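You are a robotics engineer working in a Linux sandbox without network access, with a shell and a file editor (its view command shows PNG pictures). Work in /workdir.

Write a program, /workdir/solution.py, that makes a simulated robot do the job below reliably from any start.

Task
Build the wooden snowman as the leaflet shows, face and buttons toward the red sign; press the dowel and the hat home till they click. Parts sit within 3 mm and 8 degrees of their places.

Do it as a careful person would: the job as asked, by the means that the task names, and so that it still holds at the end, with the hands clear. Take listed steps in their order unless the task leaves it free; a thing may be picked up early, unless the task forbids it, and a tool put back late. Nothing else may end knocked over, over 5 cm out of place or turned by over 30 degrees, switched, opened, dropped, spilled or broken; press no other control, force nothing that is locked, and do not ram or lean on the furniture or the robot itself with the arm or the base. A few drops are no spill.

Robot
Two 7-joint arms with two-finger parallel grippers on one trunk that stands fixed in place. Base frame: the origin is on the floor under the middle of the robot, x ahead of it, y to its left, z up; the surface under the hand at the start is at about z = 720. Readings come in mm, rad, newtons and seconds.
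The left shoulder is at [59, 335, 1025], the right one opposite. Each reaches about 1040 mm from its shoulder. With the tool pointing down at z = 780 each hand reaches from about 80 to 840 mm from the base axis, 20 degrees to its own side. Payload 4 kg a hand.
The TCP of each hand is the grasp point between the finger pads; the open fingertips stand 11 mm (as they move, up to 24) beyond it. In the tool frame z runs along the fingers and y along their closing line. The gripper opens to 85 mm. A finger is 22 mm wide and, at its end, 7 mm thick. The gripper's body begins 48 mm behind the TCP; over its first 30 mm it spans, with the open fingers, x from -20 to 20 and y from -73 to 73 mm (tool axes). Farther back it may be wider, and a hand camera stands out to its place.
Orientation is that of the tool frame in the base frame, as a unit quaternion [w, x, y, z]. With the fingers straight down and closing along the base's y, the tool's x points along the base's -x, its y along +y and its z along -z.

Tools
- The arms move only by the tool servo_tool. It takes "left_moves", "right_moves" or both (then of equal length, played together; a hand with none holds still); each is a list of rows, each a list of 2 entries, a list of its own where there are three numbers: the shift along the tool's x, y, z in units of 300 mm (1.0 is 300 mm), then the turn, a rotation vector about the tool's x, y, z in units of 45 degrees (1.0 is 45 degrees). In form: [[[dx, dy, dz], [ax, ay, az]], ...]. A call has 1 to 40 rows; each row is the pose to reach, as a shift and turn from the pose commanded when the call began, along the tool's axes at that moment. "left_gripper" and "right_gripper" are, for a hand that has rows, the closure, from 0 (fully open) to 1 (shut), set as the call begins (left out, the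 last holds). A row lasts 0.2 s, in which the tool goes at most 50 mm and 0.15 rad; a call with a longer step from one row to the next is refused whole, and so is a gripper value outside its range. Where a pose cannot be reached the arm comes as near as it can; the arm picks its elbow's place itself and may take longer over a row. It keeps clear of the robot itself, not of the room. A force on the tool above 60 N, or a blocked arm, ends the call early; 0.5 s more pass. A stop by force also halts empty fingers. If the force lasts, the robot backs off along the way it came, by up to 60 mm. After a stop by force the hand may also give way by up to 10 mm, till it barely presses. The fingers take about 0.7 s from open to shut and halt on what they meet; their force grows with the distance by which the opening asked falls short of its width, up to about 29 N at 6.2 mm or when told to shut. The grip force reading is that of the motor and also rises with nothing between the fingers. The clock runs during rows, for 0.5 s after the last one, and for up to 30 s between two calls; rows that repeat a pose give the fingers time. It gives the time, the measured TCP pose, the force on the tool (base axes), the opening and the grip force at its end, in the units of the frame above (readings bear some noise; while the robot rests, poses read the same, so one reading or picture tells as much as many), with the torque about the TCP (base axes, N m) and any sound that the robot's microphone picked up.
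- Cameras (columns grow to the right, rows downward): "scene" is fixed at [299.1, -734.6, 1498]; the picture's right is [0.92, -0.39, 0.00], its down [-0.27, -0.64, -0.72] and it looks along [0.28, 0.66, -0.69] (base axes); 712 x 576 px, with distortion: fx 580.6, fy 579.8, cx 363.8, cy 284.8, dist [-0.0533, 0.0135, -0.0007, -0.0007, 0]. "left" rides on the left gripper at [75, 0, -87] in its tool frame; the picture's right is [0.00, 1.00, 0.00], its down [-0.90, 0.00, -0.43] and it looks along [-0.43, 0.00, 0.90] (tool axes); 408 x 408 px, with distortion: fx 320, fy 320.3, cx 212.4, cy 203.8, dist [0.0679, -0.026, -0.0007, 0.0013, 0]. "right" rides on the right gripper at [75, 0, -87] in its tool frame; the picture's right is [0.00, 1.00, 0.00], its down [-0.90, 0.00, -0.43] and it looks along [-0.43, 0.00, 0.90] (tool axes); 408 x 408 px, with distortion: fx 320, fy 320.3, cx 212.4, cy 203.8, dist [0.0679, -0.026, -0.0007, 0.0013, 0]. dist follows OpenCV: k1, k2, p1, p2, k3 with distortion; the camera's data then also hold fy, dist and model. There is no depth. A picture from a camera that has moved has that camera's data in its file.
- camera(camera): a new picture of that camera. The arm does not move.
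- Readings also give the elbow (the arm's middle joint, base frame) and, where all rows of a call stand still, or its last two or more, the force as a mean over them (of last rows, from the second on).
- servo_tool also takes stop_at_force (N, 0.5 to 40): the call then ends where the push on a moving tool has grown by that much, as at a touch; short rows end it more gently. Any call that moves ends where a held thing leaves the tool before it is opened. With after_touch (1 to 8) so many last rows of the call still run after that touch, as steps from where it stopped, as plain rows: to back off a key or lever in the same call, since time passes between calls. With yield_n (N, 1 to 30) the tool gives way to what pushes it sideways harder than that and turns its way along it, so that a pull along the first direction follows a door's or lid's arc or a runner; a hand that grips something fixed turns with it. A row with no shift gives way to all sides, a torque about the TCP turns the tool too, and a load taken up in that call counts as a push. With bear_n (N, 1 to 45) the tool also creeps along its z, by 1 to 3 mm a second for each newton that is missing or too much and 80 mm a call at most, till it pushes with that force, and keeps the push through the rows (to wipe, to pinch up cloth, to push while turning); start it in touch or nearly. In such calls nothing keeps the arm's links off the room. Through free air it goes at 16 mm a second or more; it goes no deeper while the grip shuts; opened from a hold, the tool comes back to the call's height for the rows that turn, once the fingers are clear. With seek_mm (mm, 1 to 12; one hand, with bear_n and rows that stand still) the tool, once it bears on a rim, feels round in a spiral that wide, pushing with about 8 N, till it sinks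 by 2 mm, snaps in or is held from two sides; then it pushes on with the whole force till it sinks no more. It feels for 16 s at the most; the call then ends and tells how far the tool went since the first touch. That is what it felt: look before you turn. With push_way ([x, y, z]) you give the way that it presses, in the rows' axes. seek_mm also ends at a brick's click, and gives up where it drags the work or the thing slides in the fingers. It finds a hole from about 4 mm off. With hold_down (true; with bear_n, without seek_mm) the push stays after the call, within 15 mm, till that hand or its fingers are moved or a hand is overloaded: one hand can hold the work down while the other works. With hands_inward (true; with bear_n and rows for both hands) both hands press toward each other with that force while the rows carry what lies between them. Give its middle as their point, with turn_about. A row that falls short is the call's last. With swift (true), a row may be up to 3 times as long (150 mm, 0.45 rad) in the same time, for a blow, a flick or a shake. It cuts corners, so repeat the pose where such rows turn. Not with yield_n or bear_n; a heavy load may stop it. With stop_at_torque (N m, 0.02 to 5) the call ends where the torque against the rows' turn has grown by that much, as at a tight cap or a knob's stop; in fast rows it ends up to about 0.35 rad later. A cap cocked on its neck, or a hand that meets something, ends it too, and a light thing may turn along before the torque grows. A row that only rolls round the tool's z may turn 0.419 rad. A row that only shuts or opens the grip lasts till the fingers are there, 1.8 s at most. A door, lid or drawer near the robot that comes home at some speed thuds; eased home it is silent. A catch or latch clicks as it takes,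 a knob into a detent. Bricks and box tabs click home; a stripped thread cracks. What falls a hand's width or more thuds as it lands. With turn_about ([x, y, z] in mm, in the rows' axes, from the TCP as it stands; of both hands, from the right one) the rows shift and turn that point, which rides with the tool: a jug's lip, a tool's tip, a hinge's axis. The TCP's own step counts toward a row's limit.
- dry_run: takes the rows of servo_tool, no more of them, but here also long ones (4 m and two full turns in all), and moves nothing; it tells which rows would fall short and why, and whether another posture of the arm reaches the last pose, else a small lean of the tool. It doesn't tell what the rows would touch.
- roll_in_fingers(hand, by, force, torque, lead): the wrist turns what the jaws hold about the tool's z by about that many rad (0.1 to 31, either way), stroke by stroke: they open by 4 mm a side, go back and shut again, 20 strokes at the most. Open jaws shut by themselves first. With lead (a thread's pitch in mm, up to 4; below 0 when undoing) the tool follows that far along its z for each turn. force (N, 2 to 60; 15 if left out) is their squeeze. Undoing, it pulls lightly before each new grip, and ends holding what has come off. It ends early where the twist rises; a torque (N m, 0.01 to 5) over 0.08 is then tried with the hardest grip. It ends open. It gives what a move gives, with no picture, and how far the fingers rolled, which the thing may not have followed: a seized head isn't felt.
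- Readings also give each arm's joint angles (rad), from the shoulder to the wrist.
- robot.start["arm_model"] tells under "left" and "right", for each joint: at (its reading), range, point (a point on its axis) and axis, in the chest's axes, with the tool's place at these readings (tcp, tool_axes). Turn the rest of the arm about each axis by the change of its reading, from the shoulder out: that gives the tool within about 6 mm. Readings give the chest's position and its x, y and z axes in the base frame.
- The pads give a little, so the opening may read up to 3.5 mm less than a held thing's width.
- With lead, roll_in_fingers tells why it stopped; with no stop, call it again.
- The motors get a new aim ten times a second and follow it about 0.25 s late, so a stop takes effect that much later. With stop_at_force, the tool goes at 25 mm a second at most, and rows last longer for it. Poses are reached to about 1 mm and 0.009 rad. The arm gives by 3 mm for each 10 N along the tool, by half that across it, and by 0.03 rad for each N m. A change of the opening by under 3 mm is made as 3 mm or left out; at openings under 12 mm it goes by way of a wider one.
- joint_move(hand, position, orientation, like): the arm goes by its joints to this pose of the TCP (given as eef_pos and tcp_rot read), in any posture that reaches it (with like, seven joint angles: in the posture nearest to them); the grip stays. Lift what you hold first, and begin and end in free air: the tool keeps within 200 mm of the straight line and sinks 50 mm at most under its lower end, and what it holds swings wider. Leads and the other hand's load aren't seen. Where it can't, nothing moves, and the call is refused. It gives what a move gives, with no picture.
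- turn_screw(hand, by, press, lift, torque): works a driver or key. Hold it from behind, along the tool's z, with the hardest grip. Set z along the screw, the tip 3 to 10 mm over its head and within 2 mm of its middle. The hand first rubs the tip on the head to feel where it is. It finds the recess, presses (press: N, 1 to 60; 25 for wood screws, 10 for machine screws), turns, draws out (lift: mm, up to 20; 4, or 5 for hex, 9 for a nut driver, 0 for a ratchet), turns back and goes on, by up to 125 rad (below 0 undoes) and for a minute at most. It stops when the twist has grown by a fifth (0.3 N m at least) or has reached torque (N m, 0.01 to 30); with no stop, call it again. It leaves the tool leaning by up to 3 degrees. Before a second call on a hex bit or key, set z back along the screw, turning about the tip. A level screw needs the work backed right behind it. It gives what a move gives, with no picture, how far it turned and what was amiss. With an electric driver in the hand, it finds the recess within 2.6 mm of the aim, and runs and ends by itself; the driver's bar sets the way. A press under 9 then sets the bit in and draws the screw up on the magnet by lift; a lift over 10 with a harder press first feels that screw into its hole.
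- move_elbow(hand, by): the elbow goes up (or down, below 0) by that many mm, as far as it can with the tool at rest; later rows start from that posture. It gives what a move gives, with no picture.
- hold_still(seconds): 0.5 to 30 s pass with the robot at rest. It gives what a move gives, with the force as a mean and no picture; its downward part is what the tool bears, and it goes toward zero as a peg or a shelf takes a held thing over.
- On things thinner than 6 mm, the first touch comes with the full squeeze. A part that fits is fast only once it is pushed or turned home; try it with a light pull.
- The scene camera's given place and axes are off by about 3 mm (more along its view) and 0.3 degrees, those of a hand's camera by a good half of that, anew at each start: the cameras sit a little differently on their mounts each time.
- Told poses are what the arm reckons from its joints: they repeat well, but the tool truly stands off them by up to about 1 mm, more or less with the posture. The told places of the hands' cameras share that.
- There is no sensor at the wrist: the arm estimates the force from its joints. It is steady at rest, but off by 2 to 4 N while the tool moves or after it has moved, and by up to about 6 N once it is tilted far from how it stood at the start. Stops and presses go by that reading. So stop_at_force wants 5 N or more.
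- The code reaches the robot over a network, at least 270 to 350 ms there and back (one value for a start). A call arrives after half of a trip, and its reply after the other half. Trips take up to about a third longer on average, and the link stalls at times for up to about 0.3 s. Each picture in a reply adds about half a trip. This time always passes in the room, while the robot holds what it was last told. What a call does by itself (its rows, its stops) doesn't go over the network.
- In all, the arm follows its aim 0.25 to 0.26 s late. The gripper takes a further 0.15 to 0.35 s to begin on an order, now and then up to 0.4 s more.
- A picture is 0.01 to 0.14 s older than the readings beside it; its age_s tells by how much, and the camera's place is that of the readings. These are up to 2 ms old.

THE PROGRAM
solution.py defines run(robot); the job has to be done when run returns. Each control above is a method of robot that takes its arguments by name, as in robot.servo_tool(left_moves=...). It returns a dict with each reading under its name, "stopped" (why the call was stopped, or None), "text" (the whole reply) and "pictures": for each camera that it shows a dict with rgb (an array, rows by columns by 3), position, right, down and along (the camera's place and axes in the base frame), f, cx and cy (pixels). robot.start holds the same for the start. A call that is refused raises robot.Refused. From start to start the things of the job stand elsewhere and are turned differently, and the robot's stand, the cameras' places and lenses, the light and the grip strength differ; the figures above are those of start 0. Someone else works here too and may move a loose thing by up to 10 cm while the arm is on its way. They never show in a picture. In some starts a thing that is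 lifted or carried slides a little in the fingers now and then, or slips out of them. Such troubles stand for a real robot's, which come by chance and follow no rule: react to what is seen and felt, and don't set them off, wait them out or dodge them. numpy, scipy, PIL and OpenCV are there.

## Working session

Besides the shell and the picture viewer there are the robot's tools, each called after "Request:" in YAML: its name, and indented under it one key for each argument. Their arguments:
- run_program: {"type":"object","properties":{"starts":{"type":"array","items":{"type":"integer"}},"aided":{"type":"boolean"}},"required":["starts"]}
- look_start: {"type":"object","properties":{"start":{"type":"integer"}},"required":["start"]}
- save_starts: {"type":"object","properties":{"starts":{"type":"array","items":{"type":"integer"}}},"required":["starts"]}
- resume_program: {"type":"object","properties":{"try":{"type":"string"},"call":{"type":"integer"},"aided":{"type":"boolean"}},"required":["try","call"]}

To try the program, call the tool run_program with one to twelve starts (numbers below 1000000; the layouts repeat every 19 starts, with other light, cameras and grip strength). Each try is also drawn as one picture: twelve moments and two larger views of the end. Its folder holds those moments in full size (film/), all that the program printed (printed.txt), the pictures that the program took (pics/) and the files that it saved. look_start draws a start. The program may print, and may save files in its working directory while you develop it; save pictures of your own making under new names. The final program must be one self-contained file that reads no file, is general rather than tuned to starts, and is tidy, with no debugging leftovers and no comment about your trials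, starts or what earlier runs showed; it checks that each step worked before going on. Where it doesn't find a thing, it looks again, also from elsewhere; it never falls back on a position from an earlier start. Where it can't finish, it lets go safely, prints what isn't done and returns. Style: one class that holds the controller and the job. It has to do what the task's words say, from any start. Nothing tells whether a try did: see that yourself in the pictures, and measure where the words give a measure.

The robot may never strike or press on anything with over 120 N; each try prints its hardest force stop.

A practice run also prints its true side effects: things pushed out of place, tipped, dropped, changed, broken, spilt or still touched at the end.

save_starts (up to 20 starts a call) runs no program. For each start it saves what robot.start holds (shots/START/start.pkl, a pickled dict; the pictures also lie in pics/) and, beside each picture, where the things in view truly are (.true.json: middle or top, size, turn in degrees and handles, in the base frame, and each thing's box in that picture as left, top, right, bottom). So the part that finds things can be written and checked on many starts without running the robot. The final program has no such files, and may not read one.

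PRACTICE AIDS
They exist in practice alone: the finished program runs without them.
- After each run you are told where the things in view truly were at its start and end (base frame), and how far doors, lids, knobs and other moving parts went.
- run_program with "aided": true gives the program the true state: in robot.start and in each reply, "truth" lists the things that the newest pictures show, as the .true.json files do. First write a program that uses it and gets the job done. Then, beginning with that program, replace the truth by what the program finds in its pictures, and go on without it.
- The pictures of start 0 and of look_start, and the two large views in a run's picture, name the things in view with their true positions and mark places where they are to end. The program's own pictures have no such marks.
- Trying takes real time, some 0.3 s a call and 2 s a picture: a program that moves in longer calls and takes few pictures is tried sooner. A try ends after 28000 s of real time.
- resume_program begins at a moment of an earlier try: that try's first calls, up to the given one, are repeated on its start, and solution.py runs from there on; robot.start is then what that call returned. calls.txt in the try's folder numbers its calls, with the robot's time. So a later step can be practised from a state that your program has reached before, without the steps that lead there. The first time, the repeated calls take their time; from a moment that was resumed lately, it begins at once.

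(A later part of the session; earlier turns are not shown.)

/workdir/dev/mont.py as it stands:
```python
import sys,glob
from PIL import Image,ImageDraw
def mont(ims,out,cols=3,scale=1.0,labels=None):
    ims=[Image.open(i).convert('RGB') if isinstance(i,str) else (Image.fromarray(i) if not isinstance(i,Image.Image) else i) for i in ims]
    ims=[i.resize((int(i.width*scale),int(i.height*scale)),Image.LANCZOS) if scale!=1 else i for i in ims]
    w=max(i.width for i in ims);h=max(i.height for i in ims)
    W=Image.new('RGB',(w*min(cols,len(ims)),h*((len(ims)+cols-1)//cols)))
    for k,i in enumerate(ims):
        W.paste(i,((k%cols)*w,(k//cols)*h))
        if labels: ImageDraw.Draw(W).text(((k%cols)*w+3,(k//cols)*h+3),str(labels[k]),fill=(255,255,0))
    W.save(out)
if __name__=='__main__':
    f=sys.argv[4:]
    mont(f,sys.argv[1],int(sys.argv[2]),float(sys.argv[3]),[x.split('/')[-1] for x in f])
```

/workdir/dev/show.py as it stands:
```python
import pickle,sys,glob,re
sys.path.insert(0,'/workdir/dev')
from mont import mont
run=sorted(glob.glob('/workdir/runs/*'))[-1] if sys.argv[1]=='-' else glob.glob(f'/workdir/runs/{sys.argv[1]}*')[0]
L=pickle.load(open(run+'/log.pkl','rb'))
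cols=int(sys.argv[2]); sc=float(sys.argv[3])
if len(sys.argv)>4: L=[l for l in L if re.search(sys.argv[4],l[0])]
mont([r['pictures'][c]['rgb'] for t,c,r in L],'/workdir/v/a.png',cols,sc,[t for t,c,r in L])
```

View /workdir/v/a.png

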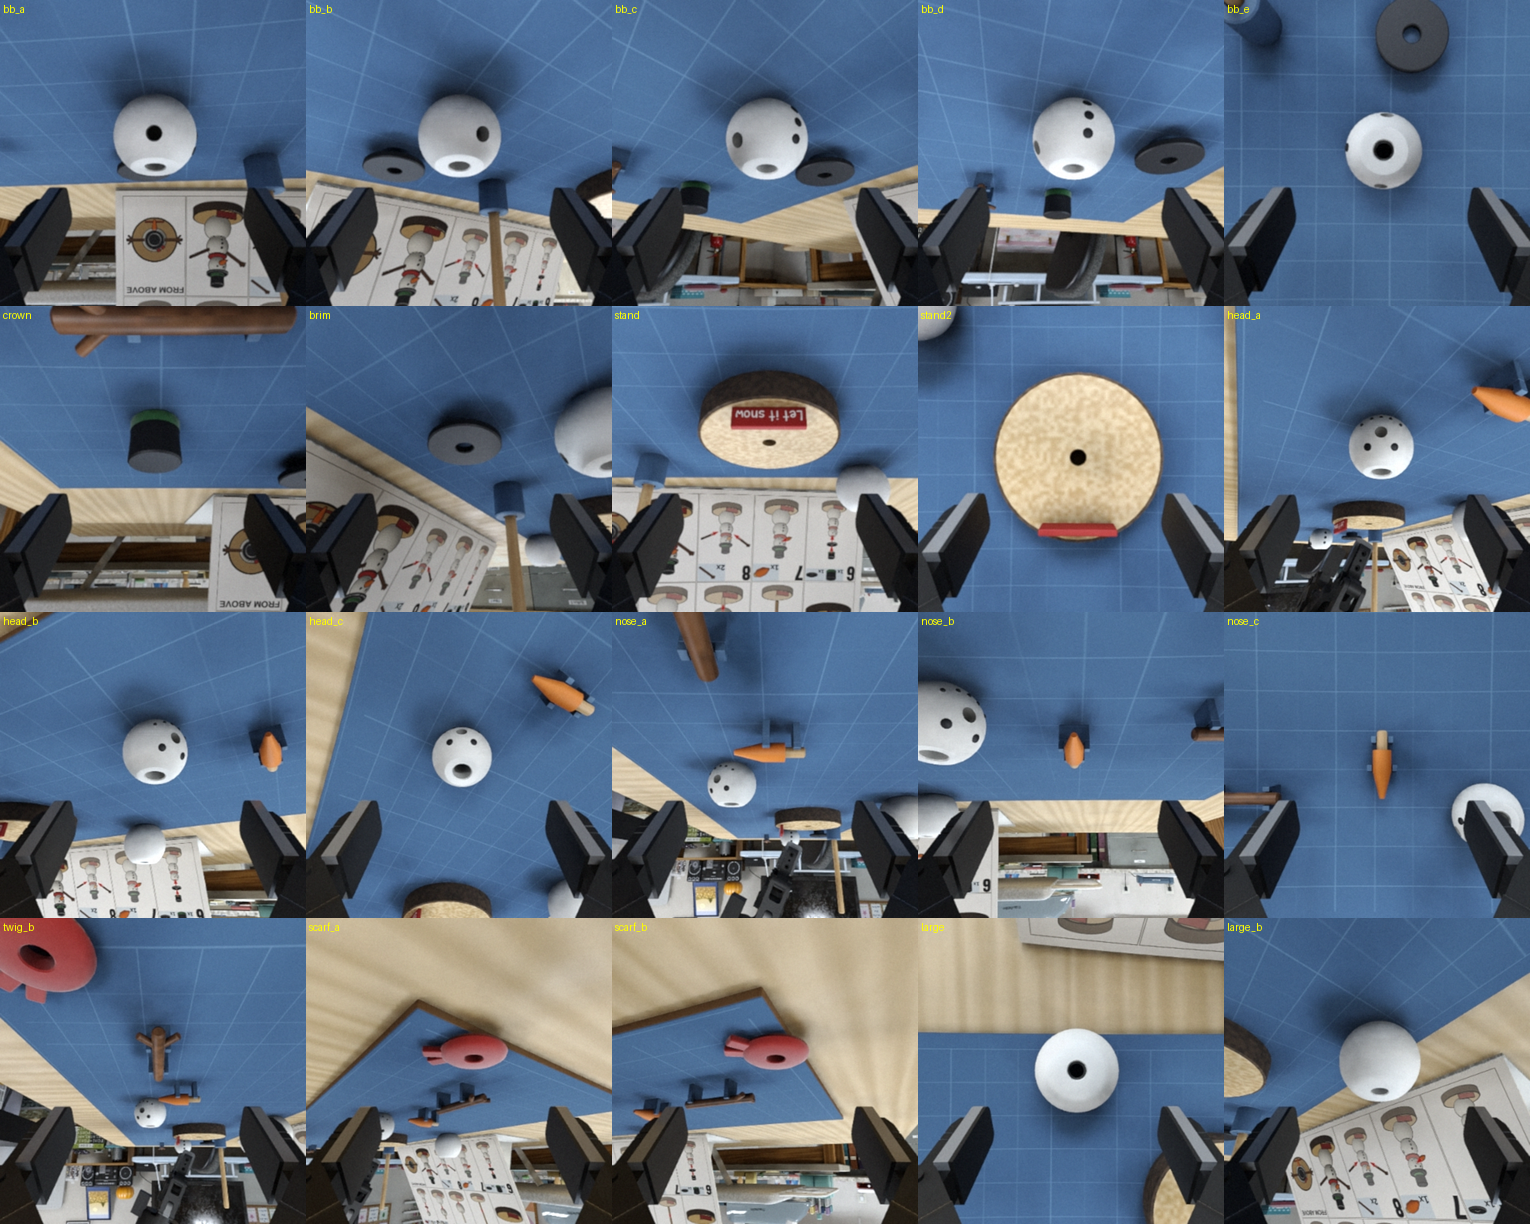

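```bash
cd /workdir && python -c "
from PIL import Image
im=Image.open('v/leaf0.png'); print(im.size)
" && python dev/show.py 002 3 1.25
```

```text
(1250, 1500)
```

View /workdir/v/a.png

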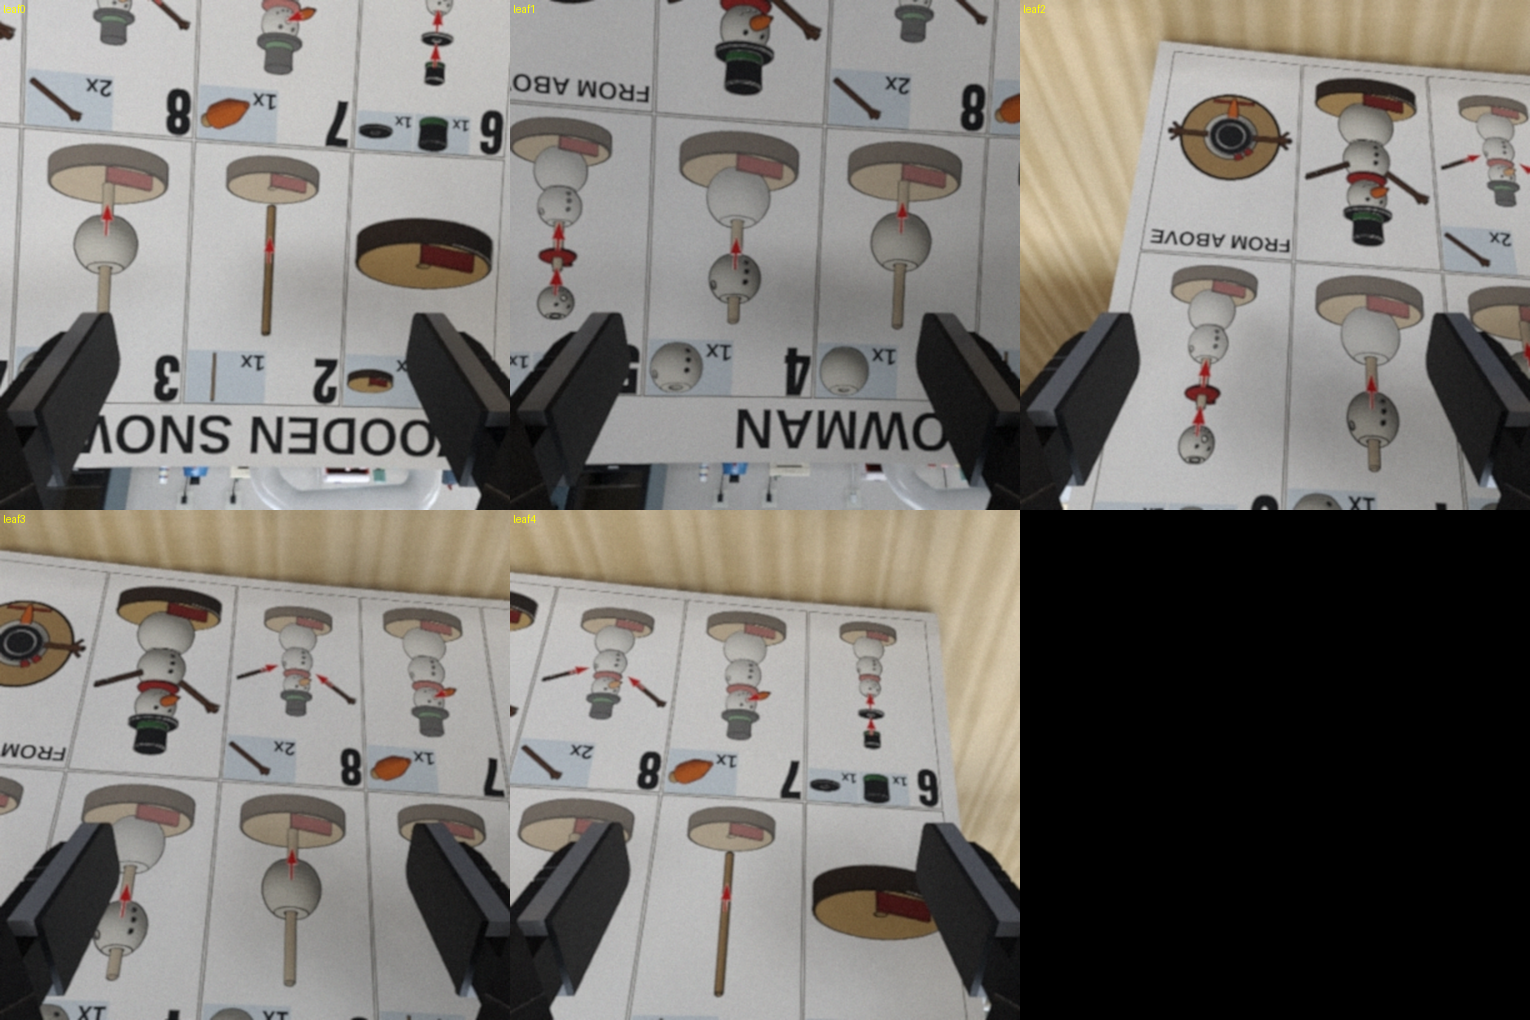

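```bash
cd /workdir && python -c "
import pickle,numpy as np
s=pickle.load(open('shots/0/start.pkl','rb'))
print([k for k in s]); 
for h in('left','right'):
  for k,v in s['arm_model'][h].items(): print(h,k,v)
L=pickle.load(open('runs/007_start0/log.pkl','rb'))
t,c,r=L[0]; print({k:v for k,v in r.items() if k not in('pictures','truth','arm_model','text')})
print({k:v for k,v in r['pictures'][c].items() if k!='rgb'})
"; cat runs/006_start0/printed.txt | cut -c1-230 | head -40; ls runs/007_start0/pics | head -5; cat runs/007_start0/pics/*.json | head -c 900; head -5 runs/007_start0/calls.txt | cut -c1-200
```

```text
['stopped', 'text', 'clock', 'left_eef_pos', 'left_tcp_rot', 'left_ft_force', 'left_ft_torque', 'left_gripper_width', 'left_finger_force', 'left_joint angles', 'left_elbow', 'right_eef_pos', 'right_tcp_rot', 'right_ft_force', 'right_ft_torque', 'right_gripper_width', 'right_finger_force', 'right_joint angles', 'right_elbow', 'chest position', 'chest axes', 'pictures', 'arm_model']
left at [-0.27122, 0.52587, -0.87546, 1.46119, 0.40649, 1.34443, 2.51537]
left range [[-3.05433, 3.05433], [-2.19911, 2.19911], [-3.05433, 3.05433], [0.03491, 2.53073], [-3.05433, 3.05433], [-2.04204, 2.04204], [-3.05433, 3.05433]]
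left point [[60.0, 330.0, -128.4], [58.6, 335.2, 0.0], [158.6, 369.6, 181.9], [257.4, 392.8, 366.4], [418.6, 268.3, 321.9], [502.0, 207.5, 298.1], [501.8, 207.4, 130.6]]
left axis [[0.0, 0.0, -1.0], [-0.2679, 0.9635, 0.0], [0.4837, 0.1345, 0.8648], [0.4681, 0.7951, -0.3855], [0.788, -0.573, -0.225], [0.5881, 0.8088, -0.0003], [-0.0007, 0.0002, -1.0]]
left slides [False, False, False, False, False, False, False]
left tcp [501.7, 207.4, -11.4]
left tool_axes [[-1.0, 0.0024, 0.0007], [0.0024, 1.0, 0.0002], [-0.0007, 0.0002, -1.0]]
right at [0.01187, 0.58032, -0.62989, 1.3727, 0.34191, 1.29957, 2.48517]
right range [[-3.05433, 3.05433], [-2.19911, 2.19911], [-3.05433, 3.05433], [0.03491, 2.53073], [-3.05433, 3.05433], [-2.04204, 2.04204], [-3.05433, 3.05433]]
right point [[60.0, -330.0, -128.4], [60.1, -335.4, 0.0], [175.5, -340.4, 175.9], [287.6, -333.9, 353.9], [443.6, -206.5, 299.7], [524.3, -144.2, 271.2], [524.0, -144.3, 103.7]]
right axis [[0.0, 0.0, 1.0], [-0.0118, 0.9999, 0.0], [-0.5483, -0.0065, -0.8363], [-0.5022, 0.8022, 0.323], [-0.7636, -0.5867, 0.2699], [-0.6092, 0.793, 0.0002], [0.0017, 0.0011, 1.0]]
right slides [False, False, False, False, False, False, False]
right tcp [523.7, -144.4, -38.3]
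right tool_axes [[-1.0, 0.0013, 0.0017], [0.0013, 1.0, -0.0011], [-0.0017, -0.0011, -1.0]]
{'stopped': None, 'clock': 8.5, 'left_eef_pos': [449.4, 350.1, 1000.3], 'left_tcp_rot': [0.0, 0.002, 1.0, 0.0], 'left_ft_force': [2.0, 1.0, 0.8], 'left_ft_torque': [-0.35, 0.19, -0.27], 'left_gripper_width': 85.1, 'left_finger_force': 0.0, 'left_joint angles': [-0.733, 0.38, -0.932, 1.71, 0.323, 1.216, 2.866], 'left_elbow': [167.2, 437.8, 1417.1], 'right_eef_pos': [573.7, -267.3, 791.1], 'right_tcp_rot': [0.338, 0.042, 0.94, -0.016], 'right_ft_force': [-1.4, 0.6, 0.0], 'right_ft_torque': [0.13, -0.19, -0.06], 'right_gripper_width': 85.1, 'right_finger_force': 0.1, 'right_joint angles': [-0.288, 0.909, -0.763, 2.243, 2.283, 0.906, 0.791], 'right_elbow': [374.1, -429.9, 1287.0], 'chest position': [0.1, 0.1, 1024.7], 'chest axes': [[1.0, 0.0, 0.0], [0.0, 1.0, 0.0], [0.0, 0.0, 1.0]], "left joints allow a turn about the tool's z of": [1.047, -6.283], "right joints allow a turn about the tool's z of": [4.712, -3.316], 'taken': ''}
{'position': array([ 460.5, -257. ,  809.6]), 'right': array([ 0.0878,  0.9961, -0.0012]), 'down': array([ 0.4196, -0.036 ,  0.907 ]), 'along': array([ 0.9035, -0.0801, -0.4212]), 'f': 320.0, 'cx': 212.4, 'cy': 203.8, 'fy': 320.3, 'dist': array([ 0.0679, -0.026 , -0.0007,  0.0013,  0.    ]), 'model': 'radial', 'age_s': 0.051}
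left t 1.3 to [ 450.  300. 1000.] err [-0.5  0.2  0.8] [-0.11 -0.11  0.  ] F [1.0, 0.1, 2.0] w 85.1 0.1 T [-0.28, -0.03, -0.17] 
right t 3.5 to [ 665. -185.  950.] err [ 0.5  0.  -0.6] [-0.23 -0.23  0.  ] F [-1.3, 1.3, -0.6] w 34.0 0.0 T [-0.19, -0.12, -0.05] 
right t 5.5 to [ 665. -185.  850.] err [0.1 0.4 0.4] [-0.23 -0.23  0.  ] F [0.2, 3.0, -0.7] w 34.0 0.0 T [-0.28, 0.03, -0.03] 
right t 7.6 to [ 665. -185.  850.] err [0.1 0.4 0.5] [-0.23 -0.23  0.  ] F [0.3, 2.8, -0.6] w 9.7 28.6 T [-0.29, 0.03, -0.05] 
right t 9.4 to [ 665. -185.  895.] err [0.1 0.3 0.2] [0.   0.23 0.  ] F [0.4, 0.6, -1.5] w 9.7 28.9 T [-0.09, -0.07, 0.02] 
right t 11.7 to [594.5 -65.  895. ] err [0.3 0.3 0.9] [-0.11  0.11  0.  ] F [-1.6, -0.7, -1.6] w 9.7 28.7 T [0.13, -0.25, 0.07] 
right t 13.3 to [594.5 -65.  873. ] err [0.4 0.3 0. ] [0.   0.23 0.  ] F [-0.6, 1.5, 1.6] w 9.7 29.0 T [-0.1, -0.02, 0.09] 
right t 14.9 to [594.5 -65.  870. ] err [0.6 0.5 0.3] [0.   0.23 0.  ] F [-0.2, 1.9, 1.2] w 9.7 28.9 T [-0.03, 0.0, 0.08] 
right t 16.4 to [594.5 -65.  868. ] err [0.7 0.6 2.3] [0.   0.23 0.  ] F [-0.8, 1.4, 4.1] w 9.7 28.9 T [-0.08, 0.07, 0.08] 
right t 17.8 to [594.5 -65.  866. ] err [1.2 0.7 4.3] [0.   0.11 0.  ] F [-1.0, 1.0, 7.0] w 9.7 28.6 T [-0.11, 0.07, 0.1] 
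right t 19.4 to [594.5 -65.  864. ] err [0.9 0.9 6.3] [-0.11  0.    0.  ] F [-0.3, 0.3, 9.9] w 9.7 28.8 T [-0.1, 0.1, 0.13] 
right t 20.8 to [594.5 -65.  862. ] err [1.  0.7 8.3] [ 0.   -0.11  0.  ] F [-0.4, 0.7, 12.4] w 9.7 28.5 T [-0.1, 0.1, 0.15] 
right t 22.2 to [594.5 -65.  860. ] err [ 2.   0.7 10.4] [ 0.11 -0.23  0.  ] F [-0.1, 0.5, 14.6] w 9.7 28.6 T [-0.08, 0.12, 0.14] 
right t 23.7 to [594.5 -65.  858. ] err [ 2.6  0.9 12.4] [ 0.   -0.34  0.  ] F [0.1, 0.0, 17.3] w 9.7 28.6 T [-0.12, 0.08, 0.14] 
right t 25.2 to [594.5 -65.  856. ] err [2.4 0.7 8.7] [ 0.11 -0.34  0.  ] F [0.4, 0.2, 11.5] w 9.7 28.9 T [-0.06, -0.04, 0.15] 
right t 26.7 to [594.5 -65.  854. ] err [ 2.7  0.9 10.7] [ 0.   -0.34  0.  ] F [0.0, -0.2, 13.6] w 9.7 29.0 T [-0.09, 0.05, 0.16] 
right t 28.1 to [594.5 -65.  852. ] err [ 3.4  0.9 12.4] [ 0.11 -0.57  0.  ] F [-0.2, -0.2, 15.8] w 9.7 28.7 T [-0.04, -0.1, 0.08] 
right t 29.6 to [594.5 -65.  850. ] err [ 3.7  1.  14.3] [ 0.11 -0.57 -0.11] F [-0.4, -0.4, 18.8] w 9.7 28.4 T [-0.06, -0.08, 0.09] 
right t 31.1 to [594.5 -65.  848. ] err [2.6 0.9 8.3] [ 0.11 -0.34  0.  ] F [1.2, 0.1, 10.6] w 9.7 29.2 T [0.08, 0.3, 0.09] 
right t 32.7 to [594.5 -65.  846. ] err [ 2.7  1.2 10.3] [ 0.   -0.34  0.  ] F [0.8, -0.6, 13.7] w 9.7 28.4 T [0.05, 0.38, 0.09] 
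right t 34.1 to [594.5 -65.  844. ] err [ 3.3  0.9 12.1] [ 0.23 -0.46  0.  ] F [0.9, -0.4, 16.3] w 9.7 28.7 T [0.06, 0.31, 0.04] 
right t 35.5 to [594.5 -65.  842. ] err [ 3.9  1.1 13.8] [ 0.23 -0.57 -0.11] F [1.5, -0.7, 18.7] w 9.7 29.0 T [0.02, 0.29, 0.05] 
right t 37.0 to [594.5 -65.  840. ] err [ 4.8  1.3 15.7] [ 0.23 -0.69 -0.11] F [2.1, -0.8, 19.7] w 9.7 28.4 T [-0.14, 0.26, 0.09] 
right t 38.4 to [594.5 -65.  838. ] err [ 4.3  1.2 14.4] [ 0.11 -0.57 -0.11] F [1.2, -2.0, 18.8] w 9.7 29.0 T [-0.06, 0.31, -0.04] 
right t 39.9 to [594.5 -65.  836. ] err [ 4.2  1.4 16.4] [ 0.   -0.57 -0.11] F [1.0, -2.4, 21.6] w 9.7 28.3 T [-0.11, 0.36, -0.04] 
   TRUTH long dowel [598.0, -63.0, 823.0] 180.0 3 [746.0, 901.0]
   TRUTH log stand [595.0, -64.0, 743.0] -90.0 0 [726.0, 760.0]
right t 43.0 to [594.5 -65.  852.4] err [0.5 0.3 0.1] [-0.11  0.11  0.  ] F [0.1, -0.5, -0.6] w 9.7 28.6 T [0.1, -0.21, 0.08] 
right t 45.3 to [594.5 -65.  852.4] err [0.5 0.4 0.1] [-0.11  0.11  0.  ] F [-0.2, 0.1, -0.9] w 34.5 0.1 T [0.07, -0.01, 0.04] 
right t 46.6 to [595. -65. 930.] err [0.2 0.  0.7] [0.11 0.   0.  ] F [-0.3, 2.2, -1.8] w 34.5 0.1 T [-0.29, 0.05, -0.01] 
   TRUTH long dowel [672.0, -69.0, 744.0] 67.0 104 [718.0, 770.0]
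   TRUTH log stand [595.0, -64.0, 743.0] -90.0 0 [726.0, 760.0]
right t 48.4 to [595. -65. 880.] err [0.5 0.8 0.1] [0. 0. 0.] F [-1.2, 0.8, 1.1] w 34.5 0.1 T [-0.03, -0.16, 0.01] 
right t 50.4 to [595. -65. 880.] err [0.3 0.9 0.2] [0. 0. 0.] F [-1.2, 0.8, 1.0] w 0.0 23.1 T [-0.03, -0.15, -0.01] 
right t 51.7 to [597. -65. 880.] err [-0.4  0.3  0.6] [0. 0. 0.] F [-2.4, 0.8, 0.8] w 0.0 23.4 T [-0.05, -0.29, -0.1] 
right t 53.0 to [599. -65. 880.] err [ 0.1  0.5 -0.1] [0. 0. 0.] F [-2.4, 2.1, 0.8] w 0.0 23.5 T [-0.28, -0.29, 0.04] 
right t 54.3 to [601. -65. 880.] err [-0.1  0.6 -0.2] [0.   0.11 0.  ] F [-0.6, 1.8, 0.4] w 0.0 23.4 T [-0.07, -0.04, 0.08] 
   TRUTH long dowel [672.0, -69.0, 744.0] 67.0 104 [718.0, 770.0]
   TRUTH log stand [595.0, -64.0, 743.0] -90.0 0 [726.0, 760.0]
right t 56.9 to [601. -65. 880.] err [0.  0.3 0.2] [0. 0. 0.] F [-0.5, 1.8, 0.8] w 34.0 0.0 T [-0.08, -0.02, 0.07] 
000_left.json
000_left.png
000_right.json
000_right.png
000_scene.json
{"position": [426.9, 208.5, 1100.5], "right": [0.0016, 1.0, -0.0003], "down": [0.9025, -0.0013, 0.4307], "along": [0.4307, -0.001, -0.9025], "f": 320.0, "cx": 212.4, "cy": 203.8, "fy": 320.3, "dist": [0.0679, -0.026, -0.0007, 0.0013, 0], "model": "radial", "age_s": 0.056}{"position": [448.8, -144.2, 1073.1], "right": [0.0005, 1.0, -0.0012], "down": [0.903, 0.0, 0.4296], "along": [0.4296, -0.0013, -0.903], "f": 320.0, "cx": 212.4, "cy": 203.8, "fy": 320.3, "dist": [0.0679, -0.026, -0.0007, 0.0013, 0], "model": "radial", "age_s": 0.046}{"position": [299.1, -734.6, 1498.0], "right": [0.9187, -0.3948, 0.0], "down": [-0.2733, -0.636, -0.7217], "along": [0.2849, 0.663, -0.6922], "f": 580.6, "cx": 363.8, "cy": 284.8, "fy": 579.8, "dist": [-0.0533, 0.0135, -0.0007, -0.0007, 0], "model": "radial", "age_s": 0.052}{"position":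 [460.5, -257.0, 809.6], "right": [0.0878, 0.9961, -0.0012], "down": [0.41 1.5 s servo_tool
2 5.9 s joint_move
3 8.5 s servo_tool
4 8.9 s camera
5 11.7 s servo_tool
```

```bash
mkdir -p /workdir/src && cd /workdir && cat > src/a_geometry.py <<'EOF'
"""Builds the wooden snowman of the leaflet with two arms and their hand cameras.

Lengths are in mm and angles in degrees, joint angles apart. A pose is a 4 x 4 matrix in the base frame.
Every part has its z along its bore or peg and goes home along its -z; its x is the snowman's front.
"""
import itertools
import math
from types import SimpleNamespace as Record

import cv2
import numpy as np
from scipy.spatial.transform import Rotation

HANDS = ('left', 'right')
OTHER = {'left': 'right', 'right': 'left'}
SIDE = {'left': 1, 'right': -1}
X, Y, Z = np.eye(3)


# ---------------------------------------------------------------- poses

def pose(at=(0, 0, 0), axes=np.eye(3)):
    result = np.eye(4)
    result[:3, :3], result[:3, 3] = axes, at
    return result


def turn(vector):
    """The pose of a turn by a rotation vector."""
    return pose(axes=Rotation.from_rotvec(vector, degrees=True).as_matrix())


def turn_of(frame):
    return Rotation.from_matrix(frame[..., :3, :3]).as_rotvec(degrees=True)


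def place(frame):
    return frame[..., :3, 3]


def inverse(frame):
    return pose(-frame[:3, :3].T @ place(frame), frame[:3, :3].T)


def carried(frame, points):
    """Points given in a frame, or in each of several, as seen from outside it."""
    return points @ np.swapaxes(frame[..., :3, :3], -1, -2) + place(frame)[..., None, :]


def moved(frame, by):
    return pose(by) @ frame


def turned(frame, vector, about=None):
    about = place(frame) if about is None else about
    return pose(about) @ turn(vector) @ pose(-about) @ frame


def norm(vector):
    return np.linalg.norm(vector, axis=-1)


def unit(vector):
    return vector / (norm(vector)[..., None] + 1e-12)


def wrapped(angle):
    return (angle + 180) % 360 - 180


def bearing(vector):
    return math.degrees(math.atan2(vector[1], vector[0]))


def heading(azimuth, elevation=0):
    a, e = math.radians(azimuth), math.radians(elevation)
    return np.array([math.cos(a) * math.cos(e), math.sin(a) * math.cos(e), math.sin(e)])


def swing(start, end):
    """The rotation vector of the shortest turn from one direction to another."""
    axis = np.cross(start, end)
    return unit(axis) * math.degrees(math.atan2(norm(axis), start @ end))


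def along(at, z_axis, x_near=X):
    """The pose at a point with this z axis and its x axis as near as can be to x_near."""
    z_axis = unit(np.asarray(z_axis, float))
    y_axis = np.cross(z_axis, x_near)
    y_axis = unit(y_axis if norm(y_axis) > 1e-6 else np.cross(z_axis, Y))
    return pose(at, np.column_stack([np.cross(y_axis, z_axis), y_axis, z_axis]))


def between(start, end, count, laps=0):
    """Tool poses on a straight way, with so many added full rolls about the fingers."""
    lean = swing(start[:3, 2], end[:3, 2])
    roll = turn_of(inverse(turned(start, lean)) @ end)[2] + 360 * laps
    return [moved(turned(start, lean * k), (place(end) - place(start)) * k) @ turn(Z * roll * k)
            for k in np.arange(1, count + 1) / count]


DOWN = turn(Y * 180)


def tool(at, azimuth=0, tilt=0, roll=0):
    """A tool pose whose fingers lean toward an azimuth; its camera is below at roll 0 and on top at 180."""
    return pose(at) @ turn(Z * azimuth) @ turn(Y * -tilt) @ DOWN @ turn(Z * roll)


# ---------------------------------------------------------------- arm and gripper

FULL_OPENING = 85.0
CAMERA_AT = np.array([75.0, 0, -87])
CAMERA_WAY = unit(np.array([-0.43, 0, 0.903]))
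EASY_JOINTS = np.array([-0.3, 0.55, -0.65, 1.45, 0.35, 1.33, 0])


def arm_of(model, chest):
    axes = unit(np.array(model['axis']) @ chest[:3, :3].T)
    cross = np.array([np.cross(np.eye(3), axis) for axis in axes])
    at_tool = chest @ pose(model['tcp'], Rotation.from_matrix(np.array(model['tool_axes']).T).as_matrix())
    return Record(zero=np.array(model['at']), limits=np.array(model['range']), axes=axes, cross=cross,
                  points=carried(chest, np.array(model['point'])), tool=at_tool)


def forward(arm, joints):
    """The tool's pose, and a point on each joint's axis with its direction, for one posture or many."""
    batch = joints.shape[:-1]
    rotation, offset = np.broadcast_to(np.eye(3), batch + (3, 3)), np.zeros(batch + (3,))
    points, axes = np.empty(batch + (7, 3)), np.empty(batch + (7, 3))
    for i in range(7):
        points[..., i, :] = rotation @ arm.points[i] + offset
        axes[..., i, :] = rotation @ arm.axes[i]
        angle = (joints[..., i] - arm.zero[i])[..., None, None]
        cross = arm.cross[i]
        rotation = rotation @ (np.eye(3) + np.sin(angle) * cross + (1 - np.cos(angle)) * (cross @ cross))
        offset = points[..., i, :] - rotation @ arm.points[i]
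    frame = np.zeros(batch + (4, 4))
    frame[..., :3, :3], frame[..., :3, 3], frame[..., 3, 3] = rotation, offset, 1
    return frame @ arm.tool, points, axes


def jacobian(frame, points, axes, length):
    levers = np.cross(axes, place(frame)[..., None, :] - points) / length
    return np.swapaxes(np.concatenate([levers, axes], -1), -1, -2)


def joint_step(arm, joints, goal, pull=0.0):
    """The least change of the joints toward a pose, drawn toward an easy posture by pull; and the miss."""
    frame, points, axes = forward(arm, joints)
    rotation = goal[..., :3, :3] @ np.swapaxes(frame[..., :3, :3], -1, -2)
    miss = np.concatenate([(place(goal) - place(frame)) / 300, np.radians(turn_of(rotation))], -1)
    jac = jacobian(frame, points, axes, 300)
    flipped = np.swapaxes(jac, -1, -2)
    solver = flipped @ np.linalg.inv(jac @ flipped + 1e-4 * np.eye(6))
    drift = (pull * (EASY_JOINTS - joints) * [1, 1, 1, 1, 0.2, 1, 0])[..., None]
    change = (solver @ (miss[..., None] - jac @ drift) + drift)[..., 0]
    return change * np.minimum(1, 0.3 / (abs(change).max(-1, keepdims=True) + 1e-9)), norm(miss)


def joint_room(arm, joints):
    """How far the nearest joint is from its limit, the straight elbow counting as one."""
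    room = np.minimum(joints - arm.limits[:, 0], arm.limits[:, 1] - joints).min(-1)
    return np.minimum(room, joints[..., 3] - 0.3)


def postures(arm, goals):
    """An easy posture for each of the tool poses, and the room that its joints have (below 0: out of reach)."""
    goals = np.array(goals)
    joints = np.tile(EASY_JOINTS, (len(goals), 1))
    for _ in range(12):
        frame = forward(arm, joints)[0]
        roll = turn_of(np.swapaxes(frame[:, :3, :3], 1, 2) @ goals[:, :3, :3])[:, 2]
        joints[:, 6] += np.radians(roll) * np.sign(arm.axes[6] @ arm.tool[:3, 2])
        joints += joint_step(arm, joints, goals)[0]
    for pull in [0.25] * 25 + [0] * 5:
        change, miss = joint_step(arm, joints, goals, pull)
        joints += change
    joints = np.radians(wrapped(np.degrees(joints)))
    return joints, np.where(miss < 2e-3, joint_room(arm, joints), -1)


def followed(arm, joints, path):
    """The postures by which the servo follows a path, or None where it cannot."""
    result = []
    for goal in path:
        for _ in range(3):
            change, miss = joint_step(arm, joints, goal)
            joints = joints + change
        if miss > 5e-3 or joint_room(arm, joints) < 0.03:
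            return None
        result.append(joints)
    return np.array(result)


def fingertip(opening):
    """How far the fingertips stand beyond the TCP."""
    return math.sqrt(57.5 ** 2 - (opening / 2 - 5.7) ** 2) - 32.8


def gripper_balls(opening):
    """Balls (x, y, z, radius) in the tool frame that cover the fingers, the gripper, its camera and the wrist."""
    tip, half = fingertip(opening), opening / 2
    balls = [(0, 0, -69, 20), (0, 0, -110, 42), (0, 0, -150, 46), (-45, 0, -115, 16), (75, 0, -87, 22),
             (55, 0, -108, 16), (0, 0, -200, 46), (0, 0, -250, 46), (0, 0, -305, 52)]
    for side in (1, -1):
        balls += [(x, side * (half + 3.5), tip - back, 3.5) for x in (-7.5, 0, 7.5) for back in (3.5, 14, 25)]
        balls += [(0, side * (half + 13), tip - 44, 14), (0, side * (half / 2 + 26), -42, 18),
                  (0, side * (50 + half / 10), -62, 20), (0, side * 25, -69, 20), (45, side * 22, -162, 27)]
    return np.array(balls)


def arm_balls(arm, joints, in_tool):
    """The balls that cover the hand, with what it holds, and the forearm in each posture."""
    frame, points, _ = forward(arm, joints)
    share = np.linspace(0.15, 1, 6)[:, None]
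    forearm = points[..., 5:6, :] * (1 - share) + points[..., 3:4, :] * share
    return np.concatenate([carried(frame, in_tool[:, :3]), forearm], -2), np.r_[in_tool[:, 3], [52] * len(share)]
EOF
cat > dev/t_kin.py <<'EOF'
import pickle,time
exec(open('/workdir/src/a_geometry.py').read())
s=pickle.load(open('/workdir/shots/0/start.pkl','rb'))
chest=pose(s['chest position'],np.array(s['chest axes']).T)
arms={h:arm_of(s['arm_model'][h],chest) for h in HANDS}
def table(h,at,roll,tilts=(0,20,30,45,60,70,90)):
    azs=list(range(-180,180,15))
    print(h,at,'roll',roll); print('tilt '+''.join('%5d'%a for a in azs))
    for t in tilts:
        q,room=postures(arms[h],[tool(at,a,t,roll) for a in azs])
        print('%4d '%t+''.join('%5.1f'%r if r>0 else '    .' for r in room))
if __name__=='__main__':
    t=time.time()
    table('left',(595,-65,780),180); table('right',(595,-65,780),180); table('left',(645,-115,860),0)
    table('left',(535,205,755),180);table('left',(860,364,745),180); table('left',(365,165,745),0)
    print(time.time()-t)
    for h in HANDS:
        q,r=postures(arms[h],[tool((600,0,800),0,0,0),tool((450,SIDE[h]*350,1000),0,0,0),tool((600,0,800),0,60,180)]); print(q.round(2),r, forward(arms[h],q)[1][:,3].round())
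EOF
python dev/t_kin.py
```

```text
left (595, -65, 780) roll 180
tilt  -180 -165 -150 -135 -120 -105  -90  -75  -60  -45  -30  -15    0   15   30   45   60   75   90  105  120  135  150  165
   0   0.6  0.6  0.6  0.6  0.6  0.6  0.6  0.6  0.6  0.6  0.6  0.6  0.6  0.6  0.6  0.6  0.6  0.6  0.6  0.3  0.0  0.0  0.3  0.6
  20     .    .  0.2  0.4  0.6  0.7  0.9  1.0  1.1  1.1  1.1  1.1  1.0  0.9  0.8  0.6  0.4  0.2    .    .    .    .    .    .
  30     .    .    .  0.3  0.6  0.8  1.0  1.1  1.0  0.9  0.9  1.0  1.1  0.9  0.8  0.6  0.3    .    .    .    .    .    .    .
  45     .    .    .    .  0.5  0.8  1.0  0.9  0.8  0.7  0.7  0.7  0.9  0.8  0.7  0.5  0.0    .    .    .    .    .    .    .
  60     .    .    .    .  0.4  0.8  0.8  0.8  0.7  0.6  0.5  0.6  0.6  0.6  0.5  0.4    .    .    .    .    .    .    .    .
  70     .    .    .    .  0.2  0.7  0.5  0.5  0.7  0.5  0.5  0.6  0.4  0.5  0.4  0.3    .    .    .    .    .    .    .    .
  90     .    .    .    .    .  0.5  0.3  0.1  0.2  0.1  0.2  0.5  0.2  0.3  0.2    .    .    .    .    .    .    .    .    .
right (595, -65, 780) roll 180
tilt  -180 -165 -150 -135 -120 -105  -90  -75  -60  -45  -30  -15    0   15   30   45   60   75   90  105  120  135  150  165
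   0   0.8  0.5  0.3  0.0  0.1  0.3  0.6  0.9  0.9  0.9  0.9  0.9  0.9  0.9  0.9  0.9  0.9  0.9  0.9  0.9  0.9  0.9  0.9  0.9
  20   0.4  0.3  0.0  0.0  0.2  0.4  0.5  0.7  0.8  0.9  1.0  1.0  0.9  0.9  0.9  0.9  0.9  1.0  1.1  1.0  0.9  0.7  0.6  0.5
  30     .    .    .    .    .  0.2  0.4  0.6  0.7  0.8  0.9  0.9  0.8  0.7  0.7  0.7  0.8  0.9  1.1  1.0  0.8  0.6  0.4  0.1
  45     .    .    .    .    .    .  0.1  0.3  0.5  0.6  0.6  0.6  0.5  0.5  0.4  0.5  0.6  0.8  1.0  1.0  0.7  0.3    .    .
  60     .    .    .    .    .    .    .  0.2  0.3  0.5  0.4  0.4  0.5  0.3  0.3  0.4  0.6  0.8  0.7  0.9  0.5    .    .    .
  70     .    .    .    .    .    .    .    .  0.2  0.4  0.3  0.2  0.5  0.3  0.3  0.4  0.6  0.6  0.5  0.8  0.4    .    .    .
  90     .    .    .    .    .    .    .    .  0.0  0.1  0.2  0.1  0.6  0.2    .  0.1    .  0.0  0.4  0.5    .    .    .    .
left (645, -115, 860) roll 0
tilt  -180 -165 -150 -135 -120 -105  -90  -75  -60  -45  -30  -15    0   15   30   45   60   75   90  105  120  135  150  165
   0     .    .    .    .    .    .    .    .    .    .    .    .    .    .    .    .    .    .    .    .    .    .    .    .
  20     .    .    .    .    .  0.2  0.4  0.4  0.1  0.1  0.5  0.7  0.6  0.4  0.2    .    .    .    .    .    .    .    .    .
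  30     .    .    .    .    .  0.3  0.6  0.5    .  0.4  0.8  0.9  0.8  0.6  0.3    .    .    .    .    .    .    .    .    .
  45     .    .    .    .    .  0.4  0.8  0.9  0.1    .  0.4  1.0  0.9  0.8  0.5    .    .    .    .    .    .    .    .    .
  60     .    .    .    .    .  0.5  0.9  0.9  0.6  0.5  0.4  0.4  0.8  0.7  0.5    .    .    .    .    .    .    .    .    .
  70     .    .    .    .    .  0.5  0.9  0.7  0.7  0.6  0.4  0.3  0.7  0.6  0.4    .    .    .    .    .    .    .    .    .
  90     .    .    .    .    .  0.3  0.7  0.7  0.4  0.5  0.5  0.1  0.4  0.4  0.3    .    .    .    .    .    .    .    .    .
left (535, 205, 755) roll 180
tilt  -180 -165 -150 -135 -120 -105  -90  -75  -60  -45  -30  -15    0   15   30   45   60   75   90  105  120  135  150  165
   0   0.8  0.9  0.9  0.9  0.9  0.9  0.9  0.9  0.9  0.9  0.9  0.9  0.9  0.9  0.9  0.9  0.9  0.8  0.6  0.3  0.0  0.0  0.3  0.6
  20   0.4  0.6  0.8  1.0  1.0  0.9  0.8  0.7  0.6  0.5  0.5  0.5  0.5  0.5  0.6  0.7  0.6  0.5  0.3  0.2  0.1    .  0.1  0.3
  30   0.4  0.5  0.7  0.9  1.0  0.9  0.8  0.6  0.5  0.4  0.3  0.3  0.3  0.4  0.5  0.5  0.4  0.4  0.3  0.2  0.1    .  0.0  0.2
  45   0.1  0.2  0.4  0.6  0.8  0.8  0.8  0.6  0.4  0.3  0.2  0.1  0.2  0.3  0.3  0.3  0.3  0.3  0.3  0.2  0.2  0.1    .  0.0
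  60     .    .  0.0  0.3  0.6  0.7  0.5  0.4  0.4  0.2  0.1  0.0  0.1    .  0.0  0.1  0.2  0.2  0.3  0.1    .    .    .    .
  70     .    .    .  0.1  0.4  0.6  0.4  0.1  0.5  0.3  0.1  0.1  0.1    .    .  0.0  0.1  0.2  0.1    .    .    .    .    .
  90     .    .    .    .  0.1  0.4  0.4  0.0  0.1  0.1    .    .  0.3    .  0.1    .  0.1  0.0    .    .    .    .    .    .
left (860, 364, 745) roll 180
tilt  -180 -165 -150 -135 -120 -105  -90  -75  -60  -45  -30  -15    0   15   30   45   60   75   90  105  120  135  150  165
   0     .    .    .    .    .    .    .    .    .    .    .    .    .    .    .    .    .    .    .    .    .    .    .    .
  20     .    .    .    .    .    .    .    .    .    .  0.2  0.3  0.4  0.3  0.2  0.0    .    .    .    .    .    .    .    .
  30     .    .    .    .    .    .    .    .    .  0.3  0.5  0.6  0.7  0.7  0.6  0.4    .    .    .    .    .    .    .    .
  45     .    .    .    .    .    .    .    .    .  0.5  0.8  0.9  1.0  1.0  0.8  0.6  0.2    .    .    .    .    .    .    .
  60     .    .    .    .    .    .    .    .    .  0.6  0.6  0.9  1.0  1.0  0.8  0.7  0.3    .    .    .    .    .    .    .
  70     .    .    .    .    .    .    .    .    .  0.6  0.4  0.7  0.8  0.9  0.6  0.7  0.2    .    .    .    .    .    .    .
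  90     .    .    .    .    .    .    .    .    .  0.4  0.4  0.3  0.4  0.7  0.4  0.5    .    .    .    .    .    .    .    .
left (365, 165, 745) roll 0
tilt  -180 -165 -150 -135 -120 -105  -90  -75  -60  -45  -30  -15    0   15   30   45   60   75   90  105  120  135  150  165
   0   0.4  0.4  0.4  0.4  0.3  0.1  0.0  0.3  0.4  0.4  0.4  0.4  0.4  0.4  0.4  0.4  0.4  0.4  0.4  0.4  0.4  0.4  0.4  0.4
  20   0.7  0.6  0.6  0.5  0.4  0.3  0.2  0.1  0.1  0.0  0.0  0.0  0.0  0.1  0.2  0.3  0.4  0.5  0.6  0.6  0.7  0.7  0.7  0.7
  30   0.8  0.8  0.7  0.6  0.5  0.3  0.2  0.1    .    .    .    .    .  0.1  0.2  0.3  0.4  0.6  0.7  0.8  0.8  0.8  0.8  0.9
  45   0.7  0.8  0.9  0.7  0.6  0.4  0.3  0.1    .    .    .    .    .  0.0  0.2  0.4  0.6  0.6  0.6  0.5  0.5  0.5  0.5  0.6
  60   0.4  0.5  0.7  0.9  0.7  0.5  0.3  0.1    .    .    .    .    .  0.1  0.3  0.4  0.4  0.4  0.3  0.3  0.2  0.2  0.2  0.3
  70   0.2  0.3  0.5  0.7  0.8  0.6  0.4  0.2  0.0    .    .    .    .  0.2  0.3  0.3  0.3  0.2  0.2  0.1  0.0    .    .  0.1
  90     .    .  0.2  0.4  0.6  0.7  0.6  0.5  0.1    .    .  0.1    .  0.0  0.1  0.1  0.0    .    .    .    .    .    .    .
0.7939362525939941
[[ 0.28  1.1  -0.67  1.03  0.64  1.2   2.25]
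 [-0.5   0.3  -0.58  1.72  0.17  1.18  3.02]
 [ 0.44  1.14 -0.67  1.89  2.23  1.37 -2.55]] [0.73263527 0.03747435 0.5047389 ] [[ 420.  233. 1220.]
 [ 162.  393. 1428.]
 [ 408.  175. 1204.]]
[[ 0.28  1.1  -0.67  1.03  0.64  1.2   2.25]
 [-0.5   0.3  -0.58  1.72  0.17  1.18  3.02]
 [ 0.44  1.14 -0.67  1.89  2.23  1.36 -2.55]] [0.73159232 0.03767002 0.50524247] [[ 420. -233. 1220.]
 [ 162. -393. 1428.]
 [ 408. -175. 1204.]]
```

```bash
cd /workdir && cat > dev/t_mount.py <<'EOF'
import pickle
exec(open('/workdir/src/a_geometry.py').read())
np.set_printoptions(suppress=True,linewidth=200)
def cam(p): return pose(p['position'],np.column_stack([p['right'],p['down'],p['along']]))
def tl(r,h):
    q=r[h+'_tcp_rot']; return pose(r[h+'_eef_pos'],Rotation.from_quat(q,scalar_first=True).as_matrix())
for k in range(0,19,2):
    s=pickle.load(open(f'/workdir/shots/{k}/start.pkl','rb'))
    o=[]
    for h in HANDS:
        M=inverse(tl(s,h))@cam(s['pictures'][h]); p=s['pictures'][h]
        o+=[place(M).round(1),M[:3,2].round(4),p['f'],p['rgb'].shape[:2]]
    print(k,*o,s['chest position'])
for t,c,r in pickle.load(open('/workdir/runs/007_start0/log.pkl','rb'))[::2]:
    M=inverse(tl(r,c))@cam(r['pictures'][c]); print(t,c,place(M).round(1),M[:3,2].round(4))
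EOF
python dev/t_mount.py
```

```text
0 [ 74.9   1.  -87.4] [-0.4307  0.0007  0.9025] 320.0 (408, 408) [ 75.    0.2 -86.7] [-0.4314  0.0014  0.9021] 320.0 (408, 408) [0.1, 0.1, 1024.7]
2 [ 75.7   0.4 -87.3] [-0.4312 -0.001   0.9023] 320.0 (408, 408) [ 75.    0.3 -86.9] [-0.4312 -0.0015  0.9022] 320.0 (408, 408) [0.0, -0.2, 1024.8]
4 [ 75.8   0.8 -87.1] [-0.432  -0.0001  0.9019] 320.0 (408, 408) [ 75.2   0.  -86.7] [-0.4317  0.0002  0.902 ] 320.0 (408, 408) [-0.1, 0.1, 1024.9]
6 [ 76.4  -0.1 -87.3] [-0.4307  0.0008  0.9025] 320.0 (408, 408) [ 75.5   0.3 -86.4] [-0.4309  0.0005  0.9024] 320.0 (408, 408) [-0.1, -0.1, 1024.9]
8 [ 74.2  -1.1 -87.1] [-0.4294 -0.0004  0.9031] 320.0 (408, 408) [ 75.    0.  -86.5] [-0.4287 -0.0009  0.9034] 320.0 (408, 408) [0.0, 0.1, 1024.9]
10 [ 76.   -0.9 -87.6] [-0.4291 -0.0002  0.9033] 320.0 (408, 408) [ 75.1  -0.1 -86.7] [-0.4293 -0.0003  0.9032] 320.0 (408, 408) [-0.0, -0.0, 1025.1]
12 [ 75.3   0.9 -87.2] [-0.4314 -0.0007  0.9022] 320.0 (408, 408) [ 74.8  -0.1 -86.9] [-0.4302 -0.0005  0.9027] 320.0 (408, 408) [-0.0, 0.2, 1024.9]
14 [ 75.7  -0.6 -87.3] [-0.4293  0.0004  0.9032] 320.0 (408, 408) [ 75.4  -0.2 -86.6] [-0.4301  0.0001  0.9028] 320.0 (408, 408) [-0.1, 0.1, 1024.7]
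16 [ 76.4   0.1 -87.5] [-0.4291  0.0014  0.9033] 320.0 (408, 408) [ 75.2   0.3 -86.8] [-0.4304  0.001   0.9026] 320.0 (408, 408) [0.3, 0.1, 1024.7]
18 [ 74.7  -0.5 -87.3] [-0.4305  0.0018  0.9026] 320.0 (408, 408) [ 74.9  -0.2 -87. ] [-0.4291  0.0016  0.9033] 320.0 (408, 408) [-0.0, -0.1, 1024.9]
bb_a right [ 75.9   0.1 -86.7] [-0.4311  0.0021  0.9024]
bb_c right [ 75.4  -0.  -87.1] [-0.4312  0.0035  0.9022]
bb_e right [ 74.6  -0.3 -87.3] [-0.4295  0.0007  0.9031]
brim right [ 75.4   0.5 -86.4] [-0.4296 -0.0002  0.903 ]
stand2 right [ 75.   -0.2 -86.4] [-0.4311  0.0005  0.9023]
head_b left [ 75.1   1.  -87.7] [-0.4319  0.0024  0.9018]
nose_a left [ 75.9  -0.1 -88.2] [-0.4289  0.0023  0.9033]
nose_c left [ 74.8  -1.2 -86.9] [-0.4306 -0.0011  0.9025]
scarf_a left [ 75.5   0.6 -88.2] [-0.4296  0.0004  0.9031]
large left [ 75.1  -1.9 -87.1] [-0.4304 -0.0013  0.9027]
```

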